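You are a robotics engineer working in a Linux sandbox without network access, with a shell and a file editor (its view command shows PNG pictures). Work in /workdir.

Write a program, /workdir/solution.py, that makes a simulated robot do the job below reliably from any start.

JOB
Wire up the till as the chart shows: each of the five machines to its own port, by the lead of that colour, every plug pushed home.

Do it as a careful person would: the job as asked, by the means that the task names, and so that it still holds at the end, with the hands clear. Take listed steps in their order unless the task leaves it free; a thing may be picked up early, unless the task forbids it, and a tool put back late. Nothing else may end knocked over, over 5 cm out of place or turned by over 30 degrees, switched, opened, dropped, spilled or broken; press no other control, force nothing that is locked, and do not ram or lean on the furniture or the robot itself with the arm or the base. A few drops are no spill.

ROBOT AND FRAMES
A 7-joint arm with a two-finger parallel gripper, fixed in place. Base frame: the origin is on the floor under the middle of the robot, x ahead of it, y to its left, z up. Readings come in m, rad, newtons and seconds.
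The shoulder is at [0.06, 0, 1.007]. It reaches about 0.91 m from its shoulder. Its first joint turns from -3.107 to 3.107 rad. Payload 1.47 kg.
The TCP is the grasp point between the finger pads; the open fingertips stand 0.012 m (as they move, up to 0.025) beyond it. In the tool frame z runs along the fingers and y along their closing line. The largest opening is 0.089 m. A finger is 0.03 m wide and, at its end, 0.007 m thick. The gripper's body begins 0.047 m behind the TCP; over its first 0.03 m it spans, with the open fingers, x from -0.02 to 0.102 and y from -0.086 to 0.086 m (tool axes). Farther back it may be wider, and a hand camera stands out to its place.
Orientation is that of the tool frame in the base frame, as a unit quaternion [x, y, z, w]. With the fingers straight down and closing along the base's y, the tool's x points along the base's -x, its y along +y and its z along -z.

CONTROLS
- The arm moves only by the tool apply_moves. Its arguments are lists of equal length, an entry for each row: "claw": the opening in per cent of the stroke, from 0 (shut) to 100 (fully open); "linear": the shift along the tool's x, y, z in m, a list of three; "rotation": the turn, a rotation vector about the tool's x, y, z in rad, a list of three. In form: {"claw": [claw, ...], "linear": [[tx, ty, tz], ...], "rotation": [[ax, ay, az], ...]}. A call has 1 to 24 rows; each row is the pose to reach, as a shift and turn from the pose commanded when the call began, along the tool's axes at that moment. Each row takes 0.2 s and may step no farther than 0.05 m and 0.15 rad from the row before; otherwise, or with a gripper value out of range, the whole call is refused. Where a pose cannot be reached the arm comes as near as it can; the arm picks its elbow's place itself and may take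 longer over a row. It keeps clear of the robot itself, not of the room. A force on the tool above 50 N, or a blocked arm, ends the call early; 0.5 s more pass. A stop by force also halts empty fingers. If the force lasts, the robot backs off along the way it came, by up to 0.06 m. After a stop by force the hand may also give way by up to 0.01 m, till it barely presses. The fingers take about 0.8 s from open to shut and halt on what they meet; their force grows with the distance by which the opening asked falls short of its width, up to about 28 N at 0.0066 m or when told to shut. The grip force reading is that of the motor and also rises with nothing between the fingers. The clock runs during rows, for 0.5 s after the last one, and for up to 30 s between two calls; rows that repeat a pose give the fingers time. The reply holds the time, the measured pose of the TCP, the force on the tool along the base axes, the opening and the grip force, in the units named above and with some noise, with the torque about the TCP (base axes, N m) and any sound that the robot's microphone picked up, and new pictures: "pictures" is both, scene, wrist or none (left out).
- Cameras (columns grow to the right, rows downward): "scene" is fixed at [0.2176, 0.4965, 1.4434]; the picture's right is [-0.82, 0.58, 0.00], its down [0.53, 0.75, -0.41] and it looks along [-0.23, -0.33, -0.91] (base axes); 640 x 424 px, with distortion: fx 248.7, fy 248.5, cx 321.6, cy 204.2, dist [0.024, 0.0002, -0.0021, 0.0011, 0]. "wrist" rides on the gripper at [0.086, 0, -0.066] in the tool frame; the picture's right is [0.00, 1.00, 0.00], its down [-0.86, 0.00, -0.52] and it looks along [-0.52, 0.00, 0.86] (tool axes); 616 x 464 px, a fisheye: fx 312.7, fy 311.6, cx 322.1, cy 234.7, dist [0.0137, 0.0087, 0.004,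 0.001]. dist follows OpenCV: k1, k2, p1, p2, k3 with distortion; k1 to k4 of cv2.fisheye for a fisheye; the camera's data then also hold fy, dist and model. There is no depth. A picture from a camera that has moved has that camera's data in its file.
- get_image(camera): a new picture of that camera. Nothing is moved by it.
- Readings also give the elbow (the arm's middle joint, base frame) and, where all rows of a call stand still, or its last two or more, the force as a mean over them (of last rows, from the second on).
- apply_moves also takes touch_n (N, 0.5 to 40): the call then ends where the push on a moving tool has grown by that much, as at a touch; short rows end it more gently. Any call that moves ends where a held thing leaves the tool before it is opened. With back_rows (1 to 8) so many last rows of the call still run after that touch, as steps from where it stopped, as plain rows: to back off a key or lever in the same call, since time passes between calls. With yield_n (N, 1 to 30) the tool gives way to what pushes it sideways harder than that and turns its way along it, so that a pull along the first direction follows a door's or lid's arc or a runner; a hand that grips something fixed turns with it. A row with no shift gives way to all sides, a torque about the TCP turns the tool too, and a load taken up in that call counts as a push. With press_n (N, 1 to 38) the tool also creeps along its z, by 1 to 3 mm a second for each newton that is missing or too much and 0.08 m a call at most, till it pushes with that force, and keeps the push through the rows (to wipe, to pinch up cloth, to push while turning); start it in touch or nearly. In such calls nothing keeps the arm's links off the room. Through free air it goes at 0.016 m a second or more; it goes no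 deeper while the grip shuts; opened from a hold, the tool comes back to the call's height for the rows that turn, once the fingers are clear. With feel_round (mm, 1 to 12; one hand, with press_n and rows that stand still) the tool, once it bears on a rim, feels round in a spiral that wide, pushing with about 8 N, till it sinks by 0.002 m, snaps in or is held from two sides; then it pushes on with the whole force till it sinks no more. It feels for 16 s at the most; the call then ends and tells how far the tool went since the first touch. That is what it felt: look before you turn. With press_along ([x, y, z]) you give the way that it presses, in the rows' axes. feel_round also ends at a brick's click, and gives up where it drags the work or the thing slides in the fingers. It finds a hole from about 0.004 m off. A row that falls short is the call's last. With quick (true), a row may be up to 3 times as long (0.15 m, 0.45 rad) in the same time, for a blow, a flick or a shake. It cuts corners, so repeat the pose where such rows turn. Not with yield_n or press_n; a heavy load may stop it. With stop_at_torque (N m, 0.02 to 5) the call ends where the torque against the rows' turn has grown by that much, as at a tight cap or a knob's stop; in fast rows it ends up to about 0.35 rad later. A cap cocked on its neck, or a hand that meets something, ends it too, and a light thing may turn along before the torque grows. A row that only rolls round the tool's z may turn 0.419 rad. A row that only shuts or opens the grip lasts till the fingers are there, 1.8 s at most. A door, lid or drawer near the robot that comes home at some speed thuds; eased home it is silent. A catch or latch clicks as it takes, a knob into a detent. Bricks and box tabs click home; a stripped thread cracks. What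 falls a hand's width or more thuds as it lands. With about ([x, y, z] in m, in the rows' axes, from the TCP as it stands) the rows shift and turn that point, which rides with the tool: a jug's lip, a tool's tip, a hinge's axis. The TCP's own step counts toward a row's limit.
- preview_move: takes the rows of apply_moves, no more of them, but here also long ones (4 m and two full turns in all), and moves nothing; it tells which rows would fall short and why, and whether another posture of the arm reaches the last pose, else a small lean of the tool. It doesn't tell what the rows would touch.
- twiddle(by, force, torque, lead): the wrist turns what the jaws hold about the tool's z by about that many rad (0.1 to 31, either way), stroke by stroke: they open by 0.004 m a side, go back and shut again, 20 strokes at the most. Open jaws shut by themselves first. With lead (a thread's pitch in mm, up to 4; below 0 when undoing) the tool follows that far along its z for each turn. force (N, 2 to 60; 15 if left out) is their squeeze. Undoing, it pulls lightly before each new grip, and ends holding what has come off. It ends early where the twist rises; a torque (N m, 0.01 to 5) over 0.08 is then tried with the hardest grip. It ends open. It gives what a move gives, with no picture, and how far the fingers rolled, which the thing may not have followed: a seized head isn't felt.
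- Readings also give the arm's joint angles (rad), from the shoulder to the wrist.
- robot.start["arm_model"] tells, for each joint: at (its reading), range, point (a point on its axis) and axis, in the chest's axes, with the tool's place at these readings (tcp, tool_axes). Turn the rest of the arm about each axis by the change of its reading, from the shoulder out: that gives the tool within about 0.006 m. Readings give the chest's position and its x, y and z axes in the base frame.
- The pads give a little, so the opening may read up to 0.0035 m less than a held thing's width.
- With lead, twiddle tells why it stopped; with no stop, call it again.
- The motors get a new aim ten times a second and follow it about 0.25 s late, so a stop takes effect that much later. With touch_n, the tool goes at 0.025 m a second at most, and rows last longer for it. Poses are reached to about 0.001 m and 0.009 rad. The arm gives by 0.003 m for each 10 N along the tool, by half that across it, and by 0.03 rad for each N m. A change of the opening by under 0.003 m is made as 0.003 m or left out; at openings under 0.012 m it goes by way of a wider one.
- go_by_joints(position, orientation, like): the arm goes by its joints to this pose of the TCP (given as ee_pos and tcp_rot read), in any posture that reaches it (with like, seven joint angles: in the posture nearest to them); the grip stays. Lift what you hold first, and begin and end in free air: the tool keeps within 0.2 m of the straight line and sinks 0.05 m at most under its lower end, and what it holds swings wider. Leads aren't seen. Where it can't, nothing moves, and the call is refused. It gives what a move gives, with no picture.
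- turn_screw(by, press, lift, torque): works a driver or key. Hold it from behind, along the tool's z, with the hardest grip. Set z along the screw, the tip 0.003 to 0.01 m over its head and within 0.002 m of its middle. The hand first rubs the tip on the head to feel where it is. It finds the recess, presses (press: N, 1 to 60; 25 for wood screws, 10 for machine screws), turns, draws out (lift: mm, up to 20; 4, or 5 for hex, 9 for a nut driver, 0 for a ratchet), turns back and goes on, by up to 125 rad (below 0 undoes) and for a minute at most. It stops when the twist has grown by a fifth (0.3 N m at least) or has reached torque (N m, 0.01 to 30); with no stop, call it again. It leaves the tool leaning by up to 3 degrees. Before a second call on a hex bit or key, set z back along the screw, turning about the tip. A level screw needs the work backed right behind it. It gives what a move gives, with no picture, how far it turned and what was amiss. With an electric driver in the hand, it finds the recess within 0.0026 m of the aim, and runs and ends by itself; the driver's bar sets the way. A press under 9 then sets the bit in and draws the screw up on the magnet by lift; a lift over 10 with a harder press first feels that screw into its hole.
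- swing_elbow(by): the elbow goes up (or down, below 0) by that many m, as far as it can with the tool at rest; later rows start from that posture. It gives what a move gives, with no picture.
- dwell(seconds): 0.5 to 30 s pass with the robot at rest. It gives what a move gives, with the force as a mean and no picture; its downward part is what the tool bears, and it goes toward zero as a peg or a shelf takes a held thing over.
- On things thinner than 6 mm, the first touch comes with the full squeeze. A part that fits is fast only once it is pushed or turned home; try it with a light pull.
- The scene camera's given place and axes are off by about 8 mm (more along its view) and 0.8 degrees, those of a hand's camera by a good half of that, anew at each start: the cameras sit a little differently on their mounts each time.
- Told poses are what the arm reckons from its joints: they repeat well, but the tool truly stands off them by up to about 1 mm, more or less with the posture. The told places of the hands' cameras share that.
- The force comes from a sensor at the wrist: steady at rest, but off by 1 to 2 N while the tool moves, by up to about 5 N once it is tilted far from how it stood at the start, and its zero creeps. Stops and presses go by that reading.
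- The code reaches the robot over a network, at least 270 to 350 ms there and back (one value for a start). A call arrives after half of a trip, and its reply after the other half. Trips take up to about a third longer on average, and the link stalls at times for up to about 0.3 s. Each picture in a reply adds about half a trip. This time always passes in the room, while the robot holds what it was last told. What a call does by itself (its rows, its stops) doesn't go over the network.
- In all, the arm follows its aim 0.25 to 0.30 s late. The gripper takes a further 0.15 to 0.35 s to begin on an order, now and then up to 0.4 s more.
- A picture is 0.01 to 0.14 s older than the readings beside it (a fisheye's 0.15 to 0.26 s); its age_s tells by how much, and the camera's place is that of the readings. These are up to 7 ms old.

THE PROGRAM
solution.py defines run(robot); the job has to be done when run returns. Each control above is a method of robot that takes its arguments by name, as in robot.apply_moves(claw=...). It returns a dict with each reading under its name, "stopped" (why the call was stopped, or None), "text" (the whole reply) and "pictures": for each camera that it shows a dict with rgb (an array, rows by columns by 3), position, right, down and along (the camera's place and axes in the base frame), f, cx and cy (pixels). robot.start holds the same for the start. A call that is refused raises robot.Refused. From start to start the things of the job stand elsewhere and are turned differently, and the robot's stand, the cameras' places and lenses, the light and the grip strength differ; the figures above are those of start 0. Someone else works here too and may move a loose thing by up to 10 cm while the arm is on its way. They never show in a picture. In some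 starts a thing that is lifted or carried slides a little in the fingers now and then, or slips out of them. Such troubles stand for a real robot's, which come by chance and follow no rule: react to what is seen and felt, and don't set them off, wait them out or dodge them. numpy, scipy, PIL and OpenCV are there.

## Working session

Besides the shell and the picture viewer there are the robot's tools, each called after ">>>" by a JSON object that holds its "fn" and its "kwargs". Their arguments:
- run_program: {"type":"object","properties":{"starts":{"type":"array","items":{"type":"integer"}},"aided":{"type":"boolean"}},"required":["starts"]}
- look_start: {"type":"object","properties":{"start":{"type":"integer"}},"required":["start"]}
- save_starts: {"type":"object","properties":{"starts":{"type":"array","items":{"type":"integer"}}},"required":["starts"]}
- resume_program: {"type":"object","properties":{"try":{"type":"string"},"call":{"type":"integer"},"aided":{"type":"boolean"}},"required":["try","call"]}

Start 0 reads:
time_s: 0.0
ee_pos: [-0.0342, 0.3942, 1.0792]
tcp_rot: [0.0, 1.0, 0.0, 0.0]
force: [0.0, 0.0, 0.0]
moment: [0.0, 0.0, 0.0]
grip_width: 0.0887
grasp_force: 0.1
joint angles: [1.796, -0.248, 0.009, 1.979, 0.002, 1.41, -1.339]
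elbow: [0.0641, -0.0211, 1.3041]
chest position: [0.0001, 0.0002, 1.0071]
chest axes: [[1.0, 0.0, 0.0], [0.0, 1.0, 0.0], [0.0, 0.0, 1.0]]
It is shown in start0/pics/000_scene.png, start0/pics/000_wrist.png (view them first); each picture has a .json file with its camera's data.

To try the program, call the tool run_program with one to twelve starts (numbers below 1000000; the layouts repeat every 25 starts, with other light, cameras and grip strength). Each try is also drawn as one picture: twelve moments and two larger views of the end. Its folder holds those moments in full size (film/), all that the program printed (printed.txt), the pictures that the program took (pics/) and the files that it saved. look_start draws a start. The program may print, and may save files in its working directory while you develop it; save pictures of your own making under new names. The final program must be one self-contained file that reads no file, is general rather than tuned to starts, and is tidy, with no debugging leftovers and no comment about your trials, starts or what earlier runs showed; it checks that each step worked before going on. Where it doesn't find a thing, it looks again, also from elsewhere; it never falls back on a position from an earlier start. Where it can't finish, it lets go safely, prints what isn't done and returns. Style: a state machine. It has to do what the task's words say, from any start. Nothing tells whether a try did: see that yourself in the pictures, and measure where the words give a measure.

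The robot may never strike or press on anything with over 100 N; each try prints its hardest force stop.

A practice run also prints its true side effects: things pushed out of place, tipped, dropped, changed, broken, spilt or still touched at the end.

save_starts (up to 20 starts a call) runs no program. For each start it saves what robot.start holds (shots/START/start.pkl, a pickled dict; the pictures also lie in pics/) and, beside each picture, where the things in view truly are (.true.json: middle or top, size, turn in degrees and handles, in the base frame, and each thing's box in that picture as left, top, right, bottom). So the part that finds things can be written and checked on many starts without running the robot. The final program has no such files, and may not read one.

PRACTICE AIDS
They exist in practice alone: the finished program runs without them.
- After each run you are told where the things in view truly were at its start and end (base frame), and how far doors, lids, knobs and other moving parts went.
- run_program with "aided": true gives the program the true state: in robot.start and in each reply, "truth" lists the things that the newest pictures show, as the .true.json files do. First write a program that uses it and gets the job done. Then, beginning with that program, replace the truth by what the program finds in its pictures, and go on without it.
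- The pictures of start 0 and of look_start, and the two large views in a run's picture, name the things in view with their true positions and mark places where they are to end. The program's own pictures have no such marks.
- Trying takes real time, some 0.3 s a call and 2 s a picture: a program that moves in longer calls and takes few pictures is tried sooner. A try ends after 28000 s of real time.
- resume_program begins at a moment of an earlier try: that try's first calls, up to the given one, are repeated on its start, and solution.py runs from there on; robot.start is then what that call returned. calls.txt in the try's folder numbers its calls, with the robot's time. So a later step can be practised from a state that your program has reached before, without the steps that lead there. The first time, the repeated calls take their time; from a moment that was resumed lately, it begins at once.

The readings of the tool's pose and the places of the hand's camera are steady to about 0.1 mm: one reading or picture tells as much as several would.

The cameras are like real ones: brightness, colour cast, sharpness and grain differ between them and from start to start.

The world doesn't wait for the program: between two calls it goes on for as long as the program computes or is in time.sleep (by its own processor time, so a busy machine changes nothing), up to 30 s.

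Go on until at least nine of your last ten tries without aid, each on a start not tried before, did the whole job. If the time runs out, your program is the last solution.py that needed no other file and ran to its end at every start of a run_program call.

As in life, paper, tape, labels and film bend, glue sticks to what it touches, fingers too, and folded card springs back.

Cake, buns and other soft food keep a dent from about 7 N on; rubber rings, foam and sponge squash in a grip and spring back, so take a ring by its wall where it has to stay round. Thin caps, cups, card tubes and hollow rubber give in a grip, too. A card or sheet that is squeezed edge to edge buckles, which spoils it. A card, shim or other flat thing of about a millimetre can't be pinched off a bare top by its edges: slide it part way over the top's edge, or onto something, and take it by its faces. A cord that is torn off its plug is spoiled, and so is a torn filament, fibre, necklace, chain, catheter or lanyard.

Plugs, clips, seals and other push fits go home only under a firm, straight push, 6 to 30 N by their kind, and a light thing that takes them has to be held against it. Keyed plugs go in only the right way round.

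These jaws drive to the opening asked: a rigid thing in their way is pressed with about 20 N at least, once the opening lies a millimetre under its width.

```bash
cd /workdir; ls -laR . | head -50; cat start0/pics/*.json; nproc; free -g; python3 -c "import cv2, numpy, scipy; print(cv2.__version__, numpy.__version__, scipy.__version__)"; python3 --version; pip list 2>/dev/null
```

```text
.:
total 16
drwxr-xr-x  4 agent agent 4096 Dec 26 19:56 .
drwxr-xr-x 22 root  root  4096 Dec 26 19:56 ..
drwxr-xr-x  2 agent agent 4096 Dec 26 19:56 pics
drwxr-xr-x  3 agent agent 4096 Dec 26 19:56 start0

./pics:
total 8
drwxr-xr-x 2 agent agent 4096 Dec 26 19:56 .
drwxr-xr-x 4 agent agent 4096 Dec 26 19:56 ..

./start0:
total 12
drwxr-xr-x 3 agent agent 4096 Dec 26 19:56 .
drwxr-xr-x 4 agent agent 4096 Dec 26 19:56 ..
drwxr-xr-x 2 agent agent 4096 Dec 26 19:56 pics

./start0/pics:
total 792
drwxr-xr-x 2 agent agent   4096 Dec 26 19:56 .
drwxr-xr-x 3 agent agent   4096 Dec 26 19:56 ..
-rw-r--r-- 1 agent agent    273 Jan  1  1970 000_scene.json
-rw-r--r-- 1 agent agent 389949 Jan  1  1970 000_scene.png
-rw-r--r-- 1 agent agent    269 Jan  1  1970 000_wrist.json
-rw-r--r-- 1 agent agent 401220 Jan  1  1970 000_wrist.png
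{"position": [0.2176, 0.4965, 1.4434], "right": [-0.817, 0.5767, 0.0], "down": [0.5271, 0.7467, -0.4057], "along": [-0.2339, -0.3314, -0.914], "f": 248.7, "cx": 321.6, "cy": 204.2, "fy": 248.5, "dist": [0.024, 0.0002, -0.0021, 0.0011, 0], "model": "radial", "age_s": 0.077}{"position": [-0.1207, 0.3941, 1.1458], "right": [0.0003, 1.0, 0.0019], "down": [0.8564, -0.0013, 0.5163], "along": [0.5163, 0.0015, -0.8564], "f": 312.7, "cx": 322.1, "cy": 234.7, "fy": 311.6, "dist": [0.0137, 0.0087, 0.004, 0.001], "model": "fisheye", "age_s": 0.193}2
               total        used        free      shared  buff/cache   available
Mem:               3           0           3           0           0           3
Swap:              0           0           0
4.12.0 2.3.5 1.16.1
Python 3.13.15
```

View /workdir/start0/pics/000_scene.png

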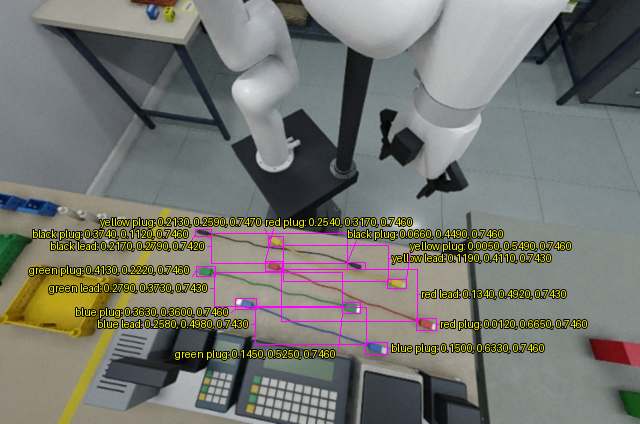

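View /workdir/start0/pics/000_wrist.png

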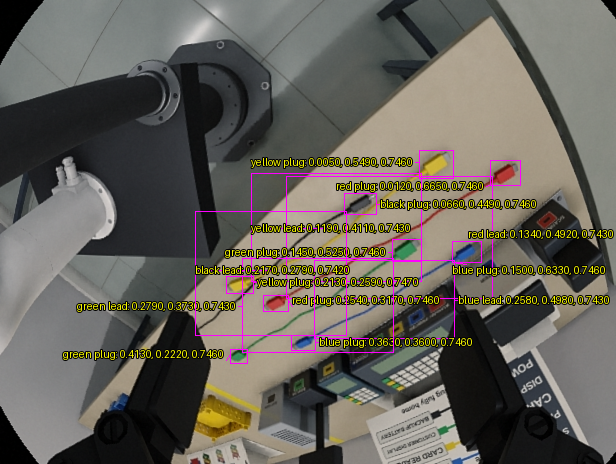

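>>> {"fn": "save_starts", "kwargs": {"starts": [0,1,2,3,4,5,6,7,8,9,10,11,12,13,14,15,16,17,18,19]}}

```text
shots/0: start.pkl, pics/000_scene.true.json, pics/000_wrist.true.json
shots/1: start.pkl, pics/000_scene.true.json, pics/000_wrist.true.json
shots/2: start.pkl, pics/000_scene.true.json, pics/000_wrist.true.json
shots/3: start.pkl, pics/000_scene.true.json, pics/000_wrist.true.json
shots/4: start.pkl, pics/000_scene.true.json, pics/000_wrist.true.json
shots/5: start.pkl, pics/000_scene.true.json, pics/000_wrist.true.json
shots/6: start.pkl, pics/000_scene.true.json, pics/000_wrist.true.json
shots/7: start.pkl, pics/000_scene.true.json, pics/000_wrist.true.json
shots/8: start.pkl, pics/000_scene.true.json, pics/000_wrist.true.json
shots/9: start.pkl, pics/000_scene.true.json, pics/000_wrist.true.json
shots/10: start.pkl, pics/000_scene.true.json, pics/000_wrist.true.json
shots/11: start.pkl, pics/000_scene.true.json, pics/000_wrist.true.json
shots/12: start.pkl, pics/000_scene.true.json, pics/000_wrist.true.json
shots/13: start.pkl, pics/000_scene.true.json, pics/000_wrist.true.json
shots/14: start.pkl, pics/000_scene.true.json, pics/000_wrist.true.json
shots/15: start.pkl, pics/000_scene.true.json, pics/000_wrist.true.json
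shots/16: start.pkl, pics/000_scene.true.json, pics/000_wrist.true.json
shots/17: start.pkl, pics/000_scene.true.json, pics/000_wrist.true.json
shots/18: start.pkl, pics/000_scene.true.json, pics/000_wrist.true.json
shots/19: start.pkl, pics/000_scene.true.json, pics/000_wrist.true.json
```

>>> {"fn": "look_start", "kwargs": {"start": 1}}

```text
time_s: 0.0
ee_pos: [0.1264, 0.3885, 1.0971]
tcp_rot: [0.0, 1.0, 0.0, 0.0]
force: [0.0, 0.0, 0.0]
moment: [0.0, 0.0, 0.0]
grip_width: 0.0889
grasp_force: 0.0
joint angles: [1.391, -0.279, 0.009, 1.957, 0.003, 1.466, -1.744]
elbow: [0.054, -0.03, 1.3029]
chest position: [-0.0002, -0.0001, 1.007]
chest axes: [[1.0, 0.0, 0.0], [0.0, 1.0, 0.0], [0.0, 0.0, 1.0]]
pictures: runs/002_start1/pics/000_scene.png, runs/002_start1/pics/000_wrist.png
```

```bash
cd /workdir; ls shots/0 shots/0/pics; cat shots/0/pics/000_scene.true.json; echo; cat shots/0/pics/000_wrist.true.json; python3 -c "
import pickle
d=pickle.load(open('shots/0/start.pkl','rb'))
for k,v in d.items():
    if k=='pictures':
        for c,p in v.items(): print(c,{a:(b if a!='rgb' else b.shape) for a,b in p.items()})
    else: print(k,v)
"
```

```text
shots/0:
pics
start.pkl

shots/0/pics:
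000_scene.json
000_scene.png
000_scene.true.json
000_wrist.json
000_wrist.png
000_wrist.true.json
{"time_s": 0.0, "things": [{"name": "red lead", "centre": [0.134, 0.492, 0.743], "corners": [[0.242, 0.336, 0.746], [0.242, 0.336, 0.746], [0.025, 0.647, 0.746], [0.025, 0.647, 0.746]], "top_z": 0.746, "box": [281, 269, 417, 321]}, {"name": "red plug", "centre": [0.254, 0.317, 0.746], "size": [0.018, 0.012, 0.049], "yaw": -146.0, "tilt": 90, "foot_top_z": [0.74, 0.752], "box": [265, 261, 282, 271]}, {"name": "red plug", "centre": [0.012, 0.665, 0.746], "size": [0.018, 0.012, 0.049], "yaw": 35.0, "tilt": 90, "foot_top_z": [0.74, 0.752], "box": [416, 318, 436, 330]}, {"name": "blue lead", "centre": [0.258, 0.498, 0.743], "corners": [[0.348, 0.38, 0.746], [0.348, 0.38, 0.746], [0.165, 0.613, 0.746], [0.165, 0.613, 0.746]], "top_z": 0.746, "box": [255, 307, 366, 344]}, {"name": "blue plug", "centre": [0.363, 0.36, 0.746], "size": [0.016, 0.012, 0.053], "yaw": -142.0, "tilt": 90, "foot_top_z": [0.74, 0.752], "box": [235, 298, 256, 309]}, {"name": "blue plug", "centre": [0.15, 0.633, 0.746], "size": [0.016, 0.012, 0.053], "yaw": 38.0, "tilt": 90, "foot_top_z": [0.74, 0.752], "box": [365, 342, 387, 354]}, {"name": "yellow lead", "centre": [0.119, 0.411, 0.743], "corners": [[0.203, 0.279, 0.747], [0.203, 0.279, 0.747], [0.019, 0.532, 0.746], [0.019, 0.532, 0.746]], "top_z": 0.747, "box": [283, 245, 388, 281]}, {"name": "yellow plug", "centre": [0.005, 0.549, 0.746], "size": [0.018, 0.012, 0.049], "yaw": 38.0, "tilt": 90, "foot_top_z": [0.74, 0.752], "box": [387, 279, 406, 288]}, {"name": "yellow plug", "centre": [0.213, 0.259, 0.747], "size": [0.018, 0.012, 0.049], "yaw": -154.0, "tilt": 88, "foot_top_z": [0.74, 0.754], "box": [268, 236, 283, 246]}, {"name": "green lead", "centre":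 [0.279, 0.373, 0.743], "corners": [[0.398, 0.238, 0.746], [0.398, 0.238, 0.746], [0.16, 0.508, 0.746], [0.16, 0.508, 0.746]], "top_z": 0.746, "box": [214, 272, 342, 306]}, {"name": "green plug", "centre": [0.145, 0.525, 0.746], "size": [0.021, 0.012, 0.049], "yaw": 41.0, "tilt": 90, "foot_top_z": [0.74, 0.752], "box": [342, 302, 360, 313]}, {"name": "green plug", "centre": [0.413, 0.222, 0.746], "size": [0.021, 0.012, 0.049], "yaw": -135.0, "tilt": 90, "foot_top_z": [0.74, 0.752], "box": [196, 266, 215, 276]}, {"name": "black lead", "centre": [0.217, 0.279, 0.742], "corners": [[0.079, 0.43, 0.746], [0.359, 0.129, 0.746], [0.359, 0.129, 0.746], [0.079, 0.43, 0.746]], "top_z": 0.746, "box": [211, 233, 347, 263]}, {"name": "black plug", "centre": [0.066, 0.449, 0.746], "size": [0.012, 0.012, 0.05], "yaw": 34.0, "tilt": 90, "foot_top_z": [0.74, 0.752], "box": [347, 262, 365, 269]}, {"name": "black plug", "centre": [0.374, 0.112, 0.746], "size": [0.012, 0.012, 0.05], "yaw": -138.0, "tilt": 90, "foot_top_z": [0.74, 0.752], "box": [195, 229, 211, 236]}]}
{"time_s": 0.0, "things": [{"name": "red lead", "centre": [0.134, 0.492, 0.743], "corners": [[0.242, 0.336, 0.746], [0.242, 0.336, 0.746], [0.025, 0.647, 0.746], [0.025, 0.647, 0.746]], "top_z": 0.746, "box": [286, 176, 492, 298]}, {"name": "red plug", "centre": [0.254, 0.317, 0.746], "size": [0.018, 0.012, 0.049], "yaw": -146.0, "tilt": 90, "foot_top_z": [0.74, 0.752], "box": [263, 295, 288, 311]}, {"name": "red plug", "centre": [0.012, 0.665, 0.746], "size": [0.018, 0.012, 0.049], "yaw": 35.0, "tilt": 90, "foot_top_z": [0.74, 0.752], "box": [490, 160, 520, 185]}, {"name": "blue lead", "centre": [0.258, 0.498, 0.743], "corners": [[0.348, 0.38, 0.746], [0.348, 0.38, 0.746], [0.165, 0.613, 0.746], [0.165, 0.613, 0.746]], "top_z":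 0.746, "box": [314, 260, 454, 338]}, {"name": "blue plug", "centre": [0.363, 0.36, 0.746], "size": [0.016, 0.012, 0.053], "yaw": -142.0, "tilt": 90, "foot_top_z": [0.74, 0.752], "box": [291, 335, 315, 350]}, {"name": "blue plug", "centre": [0.15, 0.633, 0.746], "size": [0.016, 0.012, 0.053], "yaw": 38.0, "tilt": 90, "foot_top_z": [0.74, 0.752], "box": [452, 241, 481, 262]}, {"name": "yellow lead", "centre": [0.119, 0.411, 0.743], "corners": [[0.203, 0.279, 0.747], [0.203, 0.279, 0.747], [0.019, 0.532, 0.746], [0.019, 0.532, 0.746]], "top_z": 0.747, "box": [251, 173, 421, 281]}, {"name": "yellow plug", "centre": [0.005, 0.549, 0.746], "size": [0.018, 0.012, 0.049], "yaw": 38.0, "tilt": 90, "foot_top_z": [0.74, 0.752], "box": [419, 150, 453, 178]}, {"name": "yellow plug", "centre": [0.213, 0.259, 0.747], "size": [0.018, 0.012, 0.049], "yaw": -154.0, "tilt": 88, "foot_top_z": [0.74, 0.754], "box": [226, 276, 253, 293]}, {"name": "green lead", "centre": [0.279, 0.373, 0.743], "corners": [[0.398, 0.238, 0.746], [0.398, 0.238, 0.746], [0.16, 0.508, 0.746], [0.16, 0.508, 0.746]], "top_z": 0.746, "box": [242, 258, 393, 352]}, {"name": "green plug", "centre": [0.145, 0.525, 0.746], "size": [0.021, 0.012, 0.049], "yaw": 41.0, "tilt": 90, "foot_top_z": [0.74, 0.752], "box": [392, 239, 421, 261]}, {"name": "green plug", "centre": [0.413, 0.222, 0.746], "size": [0.021, 0.012, 0.049], "yaw": -135.0, "tilt": 90, "foot_top_z": [0.74, 0.752], "box": [230, 349, 247, 363]}, {"name": "black lead", "centre": [0.217, 0.279, 0.742], "corners": [[0.079, 0.43, 0.746], [0.359, 0.129, 0.746], [0.359, 0.129, 0.746], [0.079, 0.43, 0.746]], "top_z": 0.746, "box": [195, 211, 346, 335]}, {"name": "black plug", "centre": [0.066, 0.449, 0.746], "size": [0.012, 0.012, 0.05], "yaw": 34.0, "tilt": 90, "foot_top_z":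 [0.74, 0.752], "box": [344, 193, 376, 214]}, {"name": "black plug", "centre": [0.374, 0.112, 0.746], "size": [0.012, 0.012, 0.05], "yaw": -138.0, "tilt": 90, "foot_top_z": [0.74, 0.752]}]}stopped None
text time_s: 0.0
ee_pos: [-0.0342, 0.3942, 1.0792]
tcp_rot: [0.0, 1.0, 0.0, 0.0]
force: [0.0, 0.0, 0.0]
moment: [0.0, 0.0, 0.0]
grip_width: 0.0887
grasp_force: 0.1
joint angles: [1.796, -0.248, 0.009, 1.979, 0.002, 1.41, -1.339]
elbow: [0.0641, -0.0211, 1.3041]
chest position: [0.0001, 0.0002, 1.0071]
chest axes: [[1.0, 0.0, 0.0], [0.0, 1.0, 0.0], [0.0, 0.0, 1.0]]
time_s 0.0
ee_pos [-0.0342, 0.3942, 1.0792]
tcp_rot [0.0, 1.0, 0.0, 0.0]
force [0.0, 0.0, 0.0]
moment [0.0, 0.0, 0.0]
grip_width 0.0887
grasp_force 0.1
joint angles [1.796, -0.248, 0.009, 1.979, 0.002, 1.41, -1.339]
elbow [0.0641, -0.0211, 1.3041]
chest position [0.0001, 0.0002, 1.0071]
chest axes [[1.0, 0.0, 0.0], [0.0, 1.0, 0.0], [0.0, 0.0, 1.0]]
scene {'position': array([0.2176, 0.4965, 1.4434]), 'right': array([-0.817 ,  0.5767,  0.    ]), 'down': array([ 0.5271,  0.7467, -0.4057]), 'along': array([-0.2339, -0.3314, -0.914 ]), 'f': 248.7, 'cx': 321.6, 'cy': 204.2, 'fy': 248.5, 'dist': array([ 0.024 ,  0.0002, -0.0021,  0.0011,  0.    ]), 'model': 'radial', 'age_s': 0.077, 'rgb': (424, 640, 3)}
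wrist {'position': array([-0.1207,  0.3941,  1.1458]), 'right': array([3.0e-04, 1.0e+00, 1.9e-03]), 'down': array([ 0.8564, -0.0013,  0.5163]), 'along': array([ 0.5163,  0.0015, -0.8564]), 'f': 312.7, 'cx': 322.1, 'cy': 234.7, 'fy': 311.6, 'dist': array([0.0137, 0.0087, 0.004 , 0.001 ]), 'model': 'fisheye', 'age_s': 0.193, 'rgb': (464, 616, 3)}
arm_model {'at': [1.79507, -0.24871, 0.00873, 1.97885, 0.00244, 1.41092, -1.33832], 'range': [[-3.05433, 3.05433], [-2.02458, 2.05949], [-3.05433, 3.05433], [-0.05236, 3.15905], [-3.05433, 3.05433], [-1.65806, 3.10669], [-3.05433, 3.05433]], 'point': [[0.06, 0.0, 0.0], [0.06, 0.0, 0.0], [0.076, -0.0703, 0.284], [0.0643, -0.0208, 0.2969], [-0.0166, 0.3202, 0.3191], [-0.0166, 0.3202, 0.3191], [-0.0342, 0.3942, 0.2221]], 'axis': [[0.0, 0.0, 1.0], [-0.975, -0.2224, 0.0], [0.0547, -0.24, 0.9692], [-0.973, -0.2307, -0.0022], [-0.2274, 0.9608, -0.1587], [-0.9731, -0.2303, 0.0002], [-0.0003, 0.0003, -1.0]], 'slides': [False, False, False, False, False, False, False], 'tcp': [-0.0342, 0.3942, 0.0723], 'tool_axes': [[-1.0, 0.0001, 0.0003], [0.0001, 1.0, 0.0003], [-0.0003, 0.0003, -1.0]]}
```

View /workdir/runs/002_start1/pics/000_scene.png

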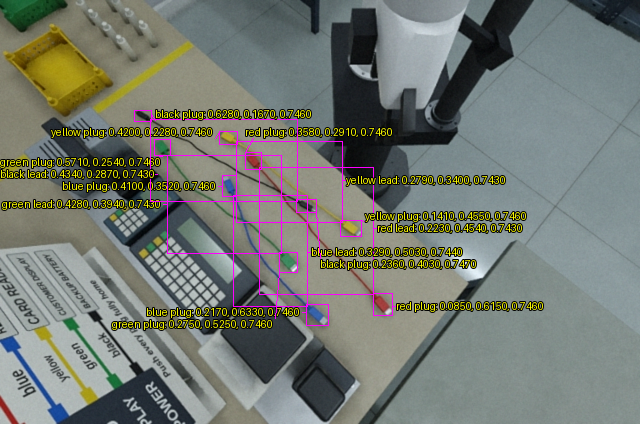

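View /workdir/runs/002_start1/pics/000_wrist.png

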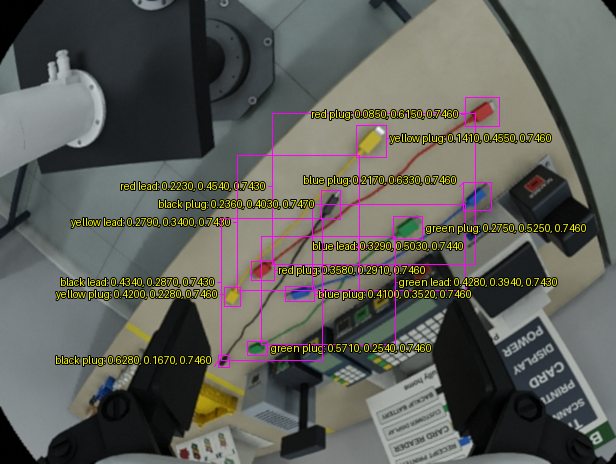

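>>> {"fn": "save_starts", "kwargs": {"starts": [20,21,22,23,24,25,26,27,28,29,30,31,32,33,34,35,36,37,38,39]}}

```text
shots/20: start.pkl, pics/000_scene.true.json, pics/000_wrist.true.json
shots/21: start.pkl, pics/000_scene.true.json, pics/000_wrist.true.json
shots/22: start.pkl, pics/000_scene.true.json, pics/000_wrist.true.json
shots/23: start.pkl, pics/000_scene.true.json, pics/000_wrist.true.json
shots/24: start.pkl, pics/000_scene.true.json, pics/000_wrist.true.json
shots/25: start.pkl, pics/000_scene.true.json, pics/000_wrist.true.json
shots/26: start.pkl, pics/000_scene.true.json, pics/000_wrist.true.json
shots/27: start.pkl, pics/000_scene.true.json, pics/000_wrist.true.json
shots/28: start.pkl, pics/000_scene.true.json, pics/000_wrist.true.json
shots/29: start.pkl, pics/000_scene.true.json, pics/000_wrist.true.json
shots/30: start.pkl, pics/000_scene.true.json, pics/000_wrist.true.json
shots/31: start.pkl, pics/000_scene.true.json, pics/000_wrist.true.json
shots/32: start.pkl, pics/000_scene.true.json, pics/000_wrist.true.json
shots/33: start.pkl, pics/000_scene.true.json, pics/000_wrist.true.json
shots/34: start.pkl, pics/000_scene.true.json, pics/000_wrist.true.json
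shots/35: start.pkl, pics/000_scene.true.json, pics/000_wrist.true.json
shots/36: start.pkl, pics/000_scene.true.json, pics/000_wrist.true.json
shots/37: start.pkl, pics/000_scene.true.json, pics/000_wrist.true.json
shots/38: start.pkl, pics/000_scene.true.json, pics/000_wrist.true.json
shots/39: start.pkl, pics/000_scene.true.json, pics/000_wrist.true.json
```

```bash
cd /workdir; mkdir -p v; cat > mont.py <<'E'
import sys, cv2, numpy as np
def mont(paths, out, cols=3, scale=1.0, labels=None):
    ims=[cv2.imread(p) if isinstance(p,str) else p for p in paths]
    ims=[cv2.resize(i,None,fx=scale,fy=scale,interpolation=cv2.INTER_AREA if scale<1 else cv2.INTER_CUBIC) if scale!=1 else i.copy() for i in ims]
    h=max(i.shape[0] for i in ims); w=max(i.shape[1] for i in ims)
    rows=(len(ims)+cols-1)//cols
    M=np.zeros((rows*h,cols*w,3),np.uint8)
    for k,i in enumerate(ims):
        if labels: cv2.putText(i,str(labels[k]),(4,16),0,0.55,(0,255,255),2)
        M[k//cols*h:k//cols*h+i.shape[0],k%cols*w:k%cols*w+i.shape[1]]=i
    cv2.imwrite(out,M)
if __name__=='__main__':
    mont(sys.argv[4:],sys.argv[1],int(sys.argv[2]),float(sys.argv[3]),[p.split('/')[-1][:12] for p in sys.argv[4:]])
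E
python3 -c "
from mont import *
mont([f'shots/{i}/pics/000_scene.png' for i in range(9)],'v/a.png',3,1,list(range(9)))
mont([f'shots/{i}/pics/000_wrist.png' for i in range(9)],'v/b.png',3,1,list(range(9)))
"
```

```text
(no output)
```

View /workdir/v/a.png

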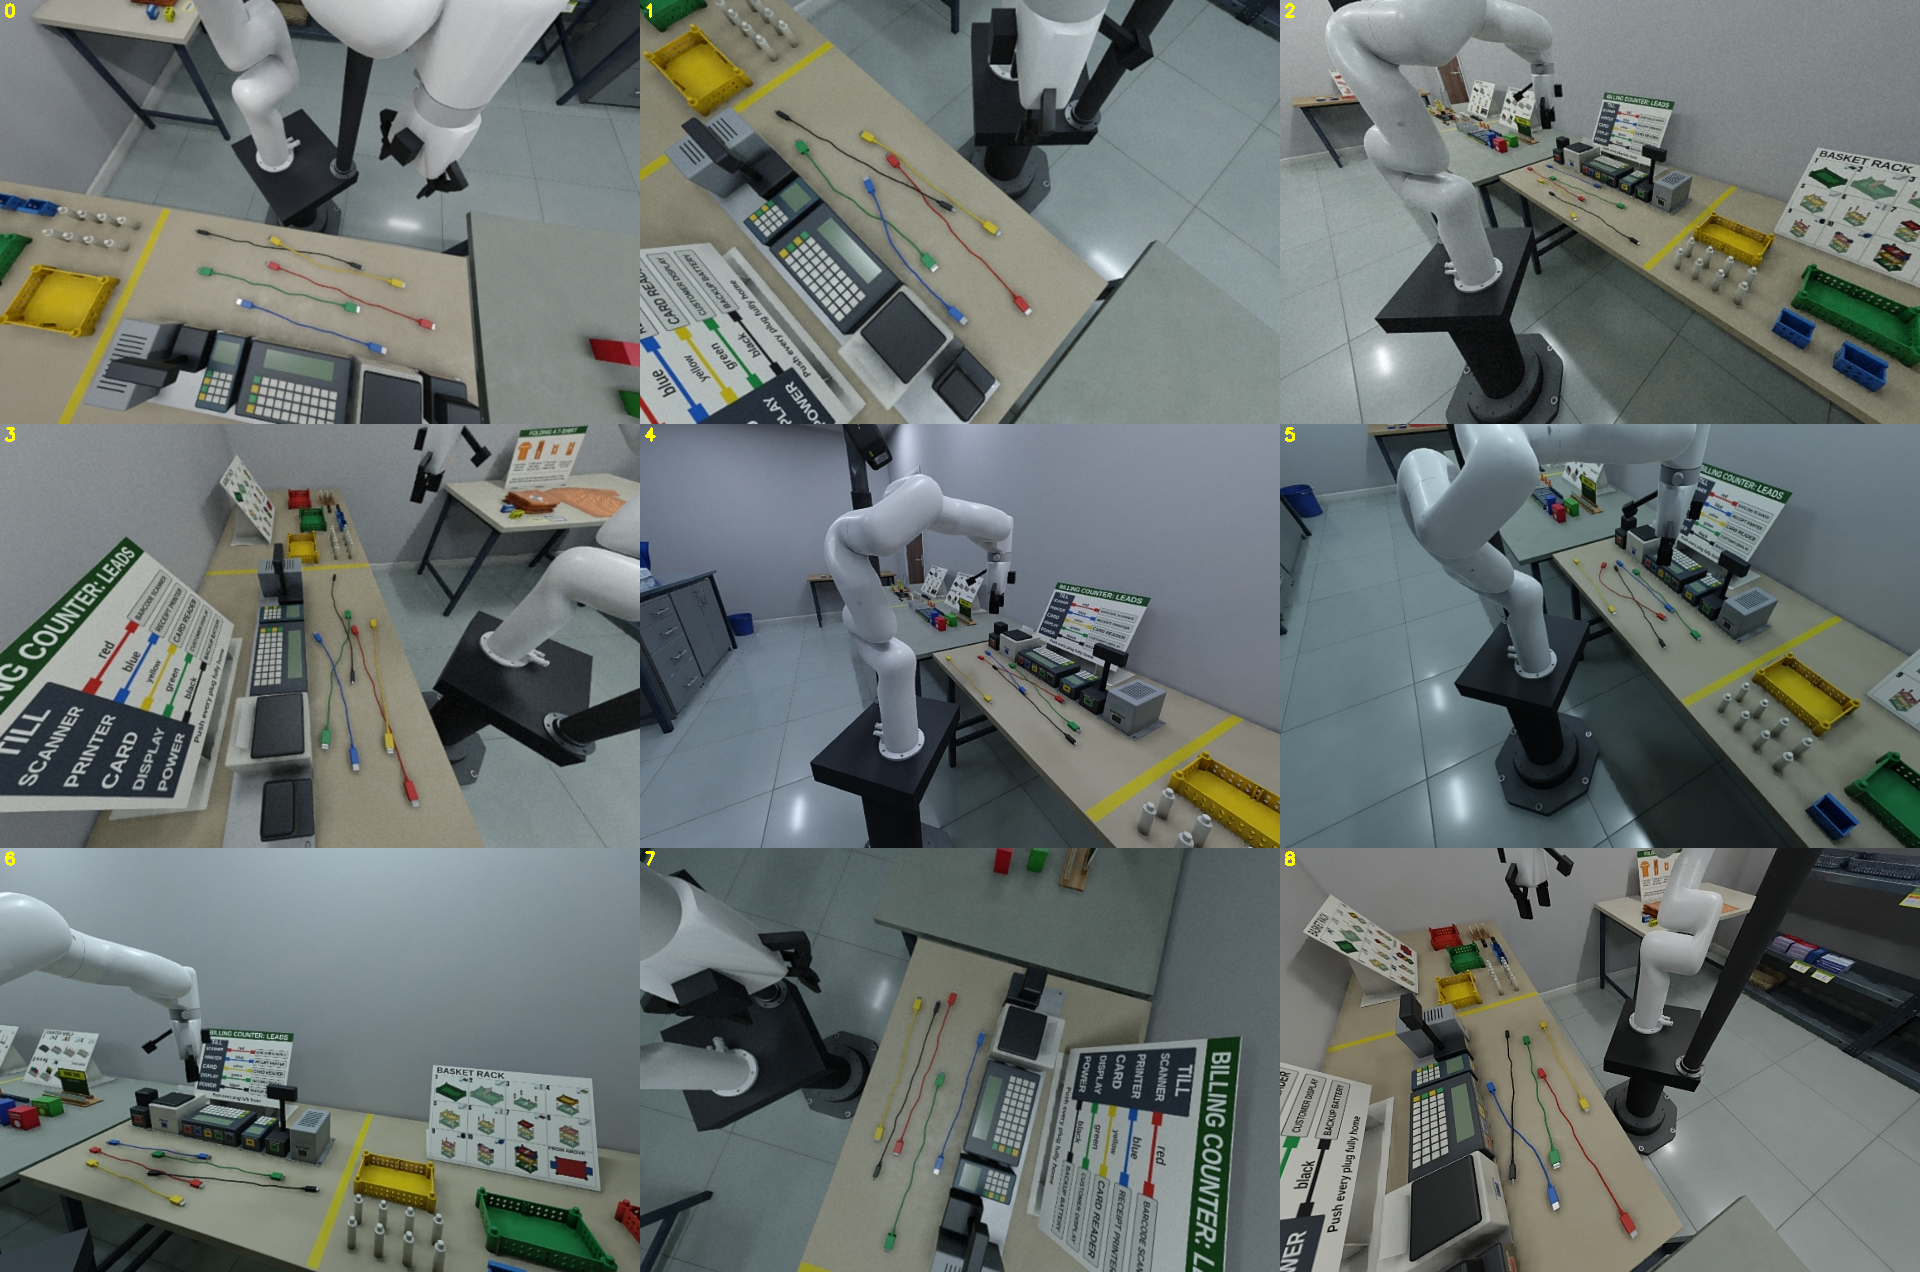

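View /workdir/v/b.png

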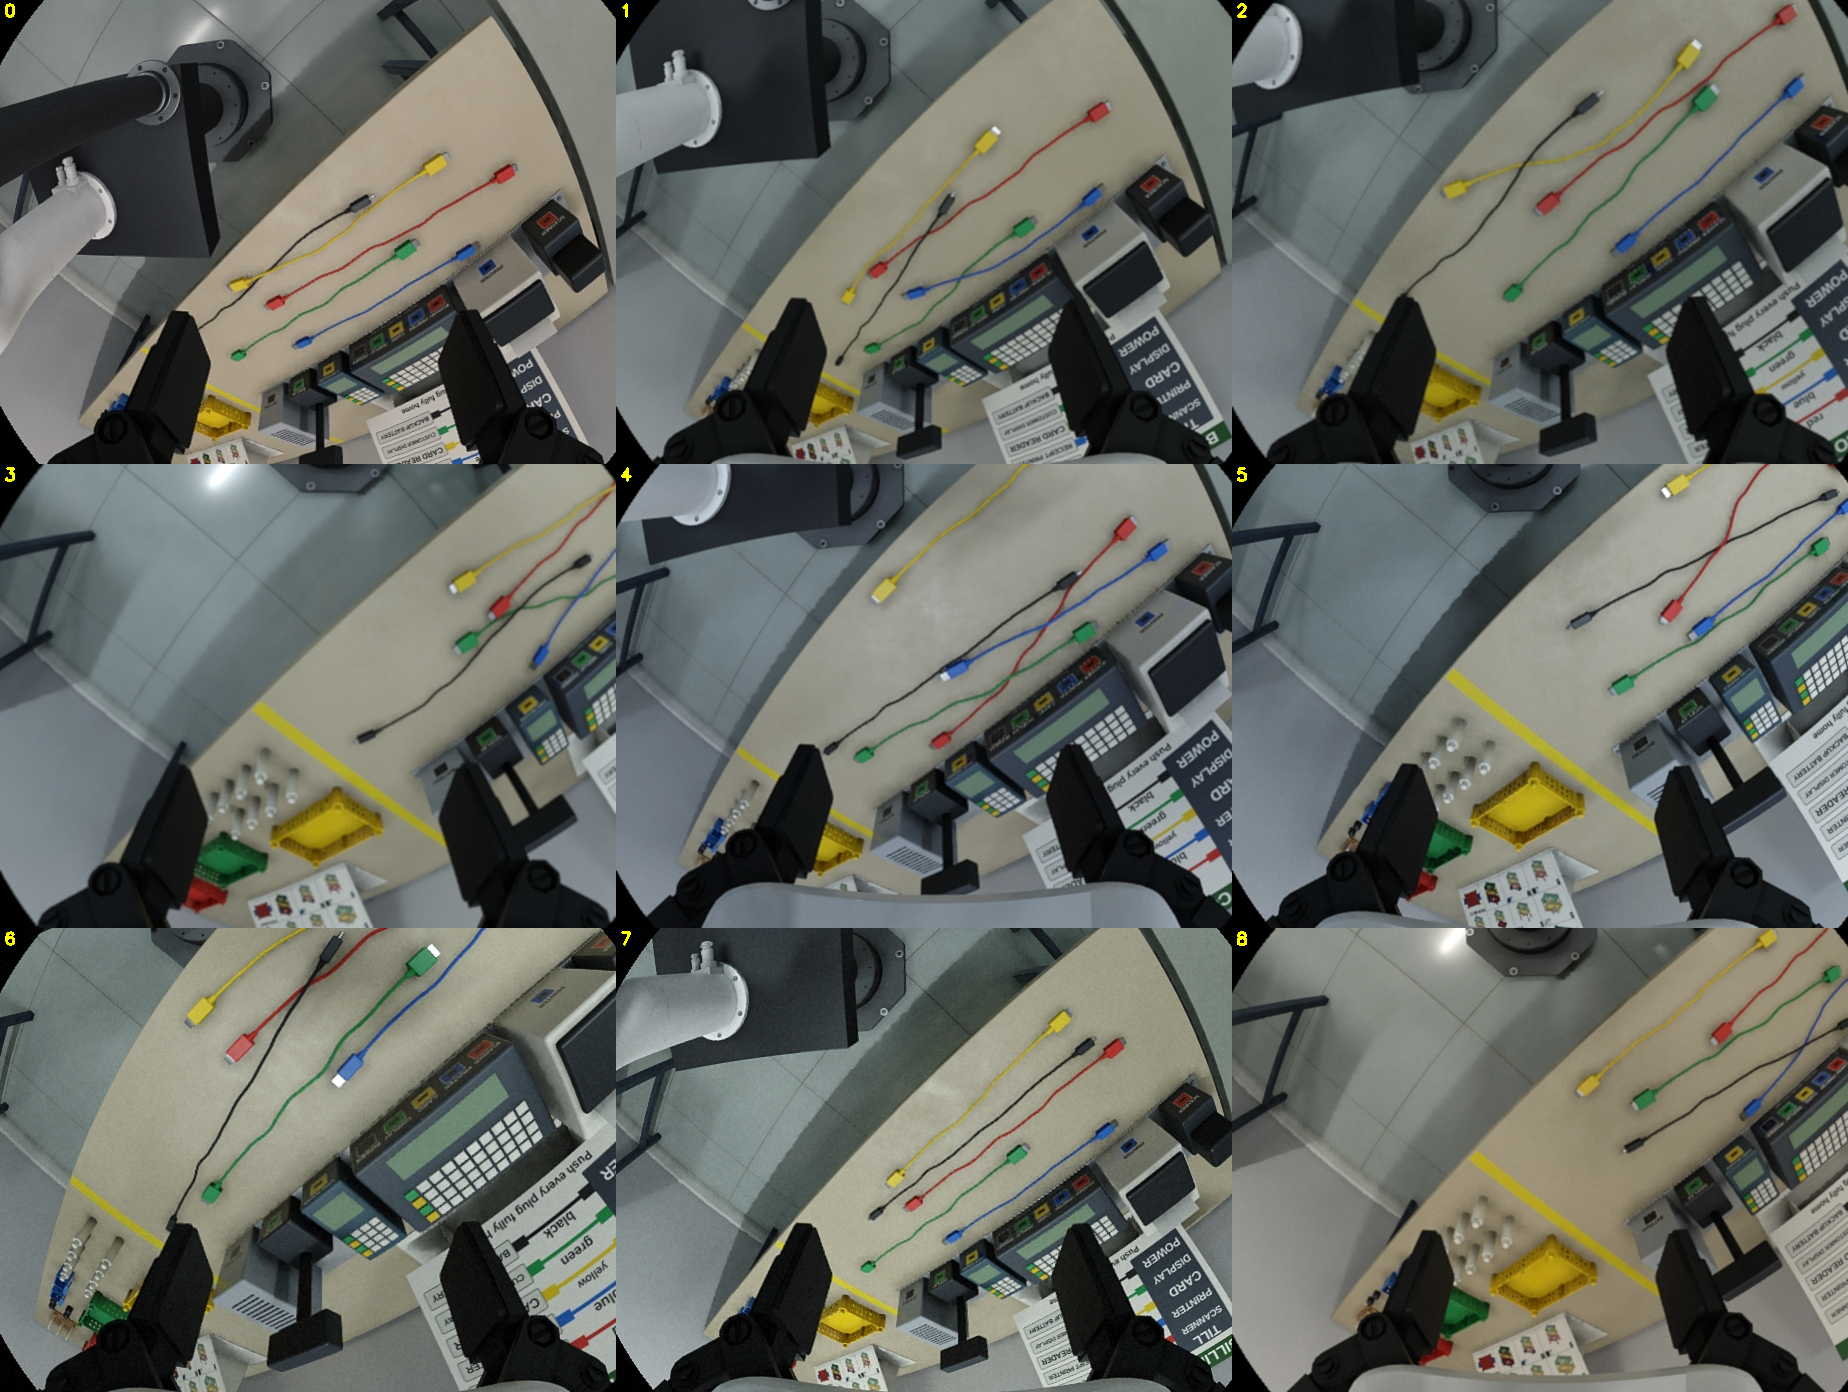

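```bash
cd /workdir; python3 -c "
from mont import *
mont([f'shots/{i}/pics/000_wrist.png' for i in range(9,25)],'v/b.png',4,0.8,list(range(9,25)))
import json,pickle,numpy as np
for i in range(40):
    d=pickle.load(open(f'shots/{i}/start.pkl','rb'))
    w=d['pictures']['wrist']
    names=set()
    for c in ('scene','wrist'):
        for t in json.load(open(f'shots/{i}/pics/000_{c}.true.json'))['things']: names.add(t['name'])
    th=json.load(open(f'shots/{i}/pics/000_scene.true.json'))['things']
    pl=[t for t in th if 'plug' in t['name']]
    print(i,d['ee_pos'],d['chest position'][2],'wf',w['f'],w['cx'],w['cy'],np.round(w['position']-d['ee_pos'],4),w['along'],w['rgb'].shape,len(names),np.mean([t['centre'] for t in pl],0).round(3) if pl else None, [t['yaw'] for t in pl][:2])
print(names)
"
```

```text
0 [-0.0342, 0.3942, 1.0792] 1.0071 wf 312.7 322.1 234.7 [-0.0865 -0.0001  0.0666] [ 0.5163  0.0015 -0.8564] (464, 616, 3) 10 [0.2   0.409 0.746] [-146.0, 35.0]
1 [0.1264, 0.3885, 1.0971] 1.007 wf 312.7 322.1 234.7 [-0.0861 -0.0001  0.0668] [ 5.164e-01 -4.000e-04 -8.564e-01] (464, 616, 3) 10 [0.334 0.392 0.746] [-139.0, 39.0]
2 [0.2305, 0.4065, 1.0665] 1.0069 wf 312.7 322.1 234.7 [-0.0866 -0.0002  0.0664] [ 5.176e-01  4.000e-04 -8.557e-01] (464, 616, 3) 10 [0.273 0.475 0.746] [-137.0, 43.0]
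3 [0.4371, -0.0296, 1.0821] 1.0069 wf 312.7 322.1 234.7 [-0.0864 -0.0003  0.0665] [ 0.5171  0.0009 -0.8558] (464, 616, 3) 11 [0.374 0.331 0.746] [-130.0, 48.0]
4 [0.2565, 0.3414, 1.0722] 1.0072 wf 312.7 322.1 234.7 [-0.0862  0.0003  0.0666] [ 5.177e-01 -3.000e-04 -8.556e-01] (464, 616, 3) 10 [0.301 0.418 0.746] [-136.0, 53.0]
5 [0.3855, 0.1361, 1.0967] 1.0069 wf 312.7 322.1 234.7 [-0.0863  0.0001  0.067 ] [ 0.5176  0.0016 -0.8556] (464, 616, 3) 11 [0.271 0.426 0.746] [-124.0, -1.0]
6 [0.4081, 0.3443, 1.0348] 1.0072 wf 312.7 322.1 234.7 [-0.0863  0.0003  0.0666] [ 0.5177  0.     -0.8555] (464, 616, 3) 11 [0.331 0.358 0.746] [-138.0, 42.0]
7 [0.1727, 0.3504, 1.1188] 1.0069 wf 312.7 322.1 234.7 [-0.0866  0.0003  0.067 ] [ 0.5169 -0.0012 -0.8559] (464, 616, 3) 10 [0.35  0.415 0.746] [-137.0, 43.0]
8 [0.384, 0.0772, 1.1085] 1.007 wf 312.7 322.1 234.7 [-0.0847 -0.0004  0.0634] [ 5.172e-01  3.000e-04 -8.558e-01] (464, 616, 3) 11 [0.294 0.399 0.746] [-131.0, 49.0]
9 [0.2196, 0.3072, 1.0424] 1.007 wf 312.7 322.1 234.7 [-0.0863  0.0005  0.0669] [ 5.163e-01 -2.000e-04 -8.564e-01] (464, 616, 3) 10 [0.244 0.478 0.746] [-129.0, 52.0]
10 [0.2974, 0.3469, 1.0753] 1.0069 wf 312.7 322.1 234.7 [-0.086   0.0004  0.0666] [ 5.186e-01  7.000e-04 -8.550e-01] (464, 616, 3) 10 [0.257 0.332 0.746] [-127.0, 54.0]
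11 [0.3872, 0.0105, 1.1187] 1.0071 wf 312.7 322.1 234.7 [-0.0862 -0.0002  0.0668] [ 0.5167 -0.0014 -0.8562] (464, 616, 3) 10 [0.478 0.18  0.746] [-175.0, 5.0]
12 [0.417, 0.2011, 1.0384] 1.0069 wf 312.7 322.1 234.7 [-0.0861 -0.0002  0.0669] [ 5.174e-01  4.000e-04 -8.557e-01] (464, 616, 3) 11 [0.324 0.421 0.746] [-144.0, 36.0]
13 [0.4653, 0.2621, 1.012] 1.0071 wf 312.7 322.1 234.7 [-0.0862 -0.0002  0.0668] [ 5.165e-01  6.000e-04 -8.563e-01] (464, 616, 3) 11 [0.203 0.442 0.746] [-130.0, 50.0]
14 [0.2944, 0.3313, 1.0755] 1.0071 wf 312.7 322.1 234.7 [-0.0861  0.0001  0.0669] [ 5.166e-01 -1.000e-04 -8.562e-01] (464, 616, 3) 10 [0.4   0.382 0.746] [-114.0, 58.0]
15 [0.0128, 0.4804, 1.037] 1.007 wf 312.7 322.1 234.7 [-0.0867  0.      0.0666] [ 0.518   0.0013 -0.8554] (464, 616, 3) 10 [0.332 0.379 0.746] [-114.0, 70.0]
16 [0.3997, 0.3542, 1.0544] 1.0068 wf 312.7 322.1 234.7 [-0.0862  0.0003  0.067 ] [ 0.518   0.0023 -0.8553] (464, 616, 3) 10 [0.328 0.421 0.746] [-122.0, 58.0]
17 [0.1106, 0.4855, 1.021] 1.007 wf 312.7 322.1 234.7 [-0.0863  0.0001  0.0665] [ 0.5173  0.0019 -0.8558] (464, 616, 3) 10 [0.347 0.413 0.746] [-131.0, 49.0]
18 [0.4124, 0.0769, 1.0948] 1.007 wf 312.7 322.1 234.7 [-0.0861 -0.0001  0.0668] [ 0.5154  0.0014 -0.8569] (464, 616, 3) 10 [0.382 0.384 0.746] [-137.0, 43.0]
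19 [0.386, 0.0669, 1.0761] 1.0069 wf 312.7 322.1 234.7 [-0.0864  0.0003  0.0665] [ 0.5164 -0.0009 -0.8563] (464, 616, 3) 11 [0.279 0.338 0.746] [-129.0, 53.0]
20 [0.3775, 0.2833, 1.0974] 1.007 wf 312.7 322.1 234.7 [-0.0863 -0.0002  0.0669] [ 0.5162  0.0014 -0.8564] (464, 616, 3) 10 [0.473 0.173 0.746] [177.0, -3.0]
21 [0.336, 0.4103, 1.0431] 1.0068 wf 312.7 322.1 234.7 [-0.0863 -0.0001  0.0664] [ 0.5168  0.001  -0.8562] (464, 616, 3) 11 [0.368 0.289 0.746] [-134.0, 64.0]
22 [0.0395, 0.4104, 1.0823] 1.007 wf 312.7 322.1 234.7 [-0.0863 -0.0002  0.0666] [ 5.174e-01  1.000e-04 -8.557e-01] (464, 616, 3) 10 [0.336 0.429 0.746] [-145.0, 59.0]
23 [0.0102, 0.5092, 1.0718] 1.0071 wf 312.7 322.1 234.7 [-0.0861  0.0003  0.0668] [ 5.184e-01 -7.000e-04 -8.551e-01] (464, 616, 3) 10 [0.263 0.387 0.746] [-136.0, 44.0]
24 [0.0884, 0.4315, 1.0138] 1.0069 wf 312.7 322.1 234.7 [-0.0864 -0.0001  0.0667] [ 5.182e-01 -4.000e-04 -8.553e-01] (464, 616, 3) 10 [0.364 0.37  0.746] [-136.0, 44.0]
25 [0.4161, 0.2021, 1.0592] 1.007 wf 312.7 322.1 234.7 [-0.0863  0.      0.0666] [ 5.182e-01  5.000e-04 -8.552e-01] (464, 616, 3) 11 [0.2   0.409 0.746] [-146.0, 35.0]
26 [0.194, 0.3736, 1.0243] 1.007 wf 312.7 322.1 234.7 [-0.0863  0.0001  0.0671] [ 5.159e-01 -4.000e-04 -8.566e-01] (464, 616, 3) 10 [0.334 0.392 0.746] [-139.0, 39.0]
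27 [0.3682, 0.2888, 1.1168] 1.007 wf 312.7 322.1 234.7 [-0.0863  0.0002  0.0661] [ 0.5207 -0.0028 -0.8538] (464, 616, 3) 10 [0.273 0.475 0.746] [-137.0, 43.0]
28 [0.3872, 0.0568, 1.0648] 1.007 wf 312.7 322.1 234.7 [-0.0862  0.      0.0668] [ 0.5174 -0.001  -0.8558] (464, 616, 3) 10 [0.374 0.331 0.746] [-130.0, 48.0]
29 [0.0233, 0.4673, 1.0694] 1.0071 wf 312.7 322.1 234.7 [-0.0866  0.0003  0.0666] [ 0.518  -0.0013 -0.8554] (464, 616, 3) 10 [0.301 0.418 0.746] [-136.0, 53.0]
30 [0.3668, 0.1367, 1.0152] 1.0071 wf 312.7 322.1 234.7 [-0.0863 -0.0001  0.0667] [ 0.5176 -0.002  -0.8557] (464, 616, 3) 11 [0.271 0.426 0.746] [-124.0, -1.0]
31 [0.1766, 0.4645, 1.0376] 1.0072 wf 312.7 322.1 234.7 [-0.0869  0.      0.067 ] [ 5.158e-01  6.000e-04 -8.567e-01] (464, 616, 3) 10 [0.331 0.358 0.746] [-138.0, 42.0]
32 [0.4587, 0.061, 1.0466] 1.007 wf 312.7 322.1 234.7 [-0.0864  0.      0.0666] [ 5.169e-01 -7.000e-04 -8.560e-01] (464, 616, 3) 11 [0.35  0.415 0.746] [-137.0, 43.0]
33 [0.4337, 0.2494, 1.0197] 1.0071 wf 312.7 322.1 234.7 [-0.0866  0.0001  0.0662] [ 5.175e-01 -6.000e-04 -8.557e-01] (464, 616, 3) 11 [0.294 0.399 0.746] [-131.0, 49.0]
34 [0.4331, 0.1314, 1.0579] 1.007 wf 312.7 322.1 234.7 [-0.0866 -0.0001  0.0665] [ 0.5187  0.0021 -0.855 ] (464, 616, 3) 11 [0.244 0.478 0.746] [-129.0, 52.0]
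35 [0.0697, 0.3611, 1.038] 1.0072 wf 312.7 322.1 234.7 [-0.086  -0.0001  0.0668] [ 0.5168 -0.0011 -0.8561] (464, 616, 3) 10 [0.257 0.332 0.746] [-127.0, 54.0]
36 [0.3912, 0.2475, 1.1189] 1.0071 wf 312.7 322.1 234.7 [-0.0867 -0.0001  0.0666] [ 0.5186  0.0024 -0.855 ] (464, 616, 3) 10 [0.478 0.18  0.746] [-175.0, 5.0]
37 [0.1745, 0.328, 1.1027] 1.0069 wf 312.7 322.1 234.7 [-0.0862 -0.0001  0.0668] [ 0.5162  0.0019 -0.8565] (464, 616, 3) 10 [0.324 0.421 0.746] [-144.0, 36.0]
38 [0.4377, 0.241, 1.0846] 1.0071 wf 312.7 322.1 234.7 [-0.0861 -0.0004  0.0664] [ 0.5172  0.0015 -0.8558] (464, 616, 3) 11 [0.203 0.442 0.746] [-130.0, 50.0]
39 [0.3741, 0.1156, 1.0856] 1.007 wf 312.7 322.1 234.7 [-0.0864  0.0004  0.0665] [ 0.5174 -0.0026 -0.8558] (464, 616, 3) 10 [0.4   0.382 0.746] [-114.0, 58.0]
{'yellow lead', 'yellow plug', 'black plug', 'black lead', 'red lead', 'red plug', 'green plug', 'green lead', 'blue lead', 'blue plug'}
```

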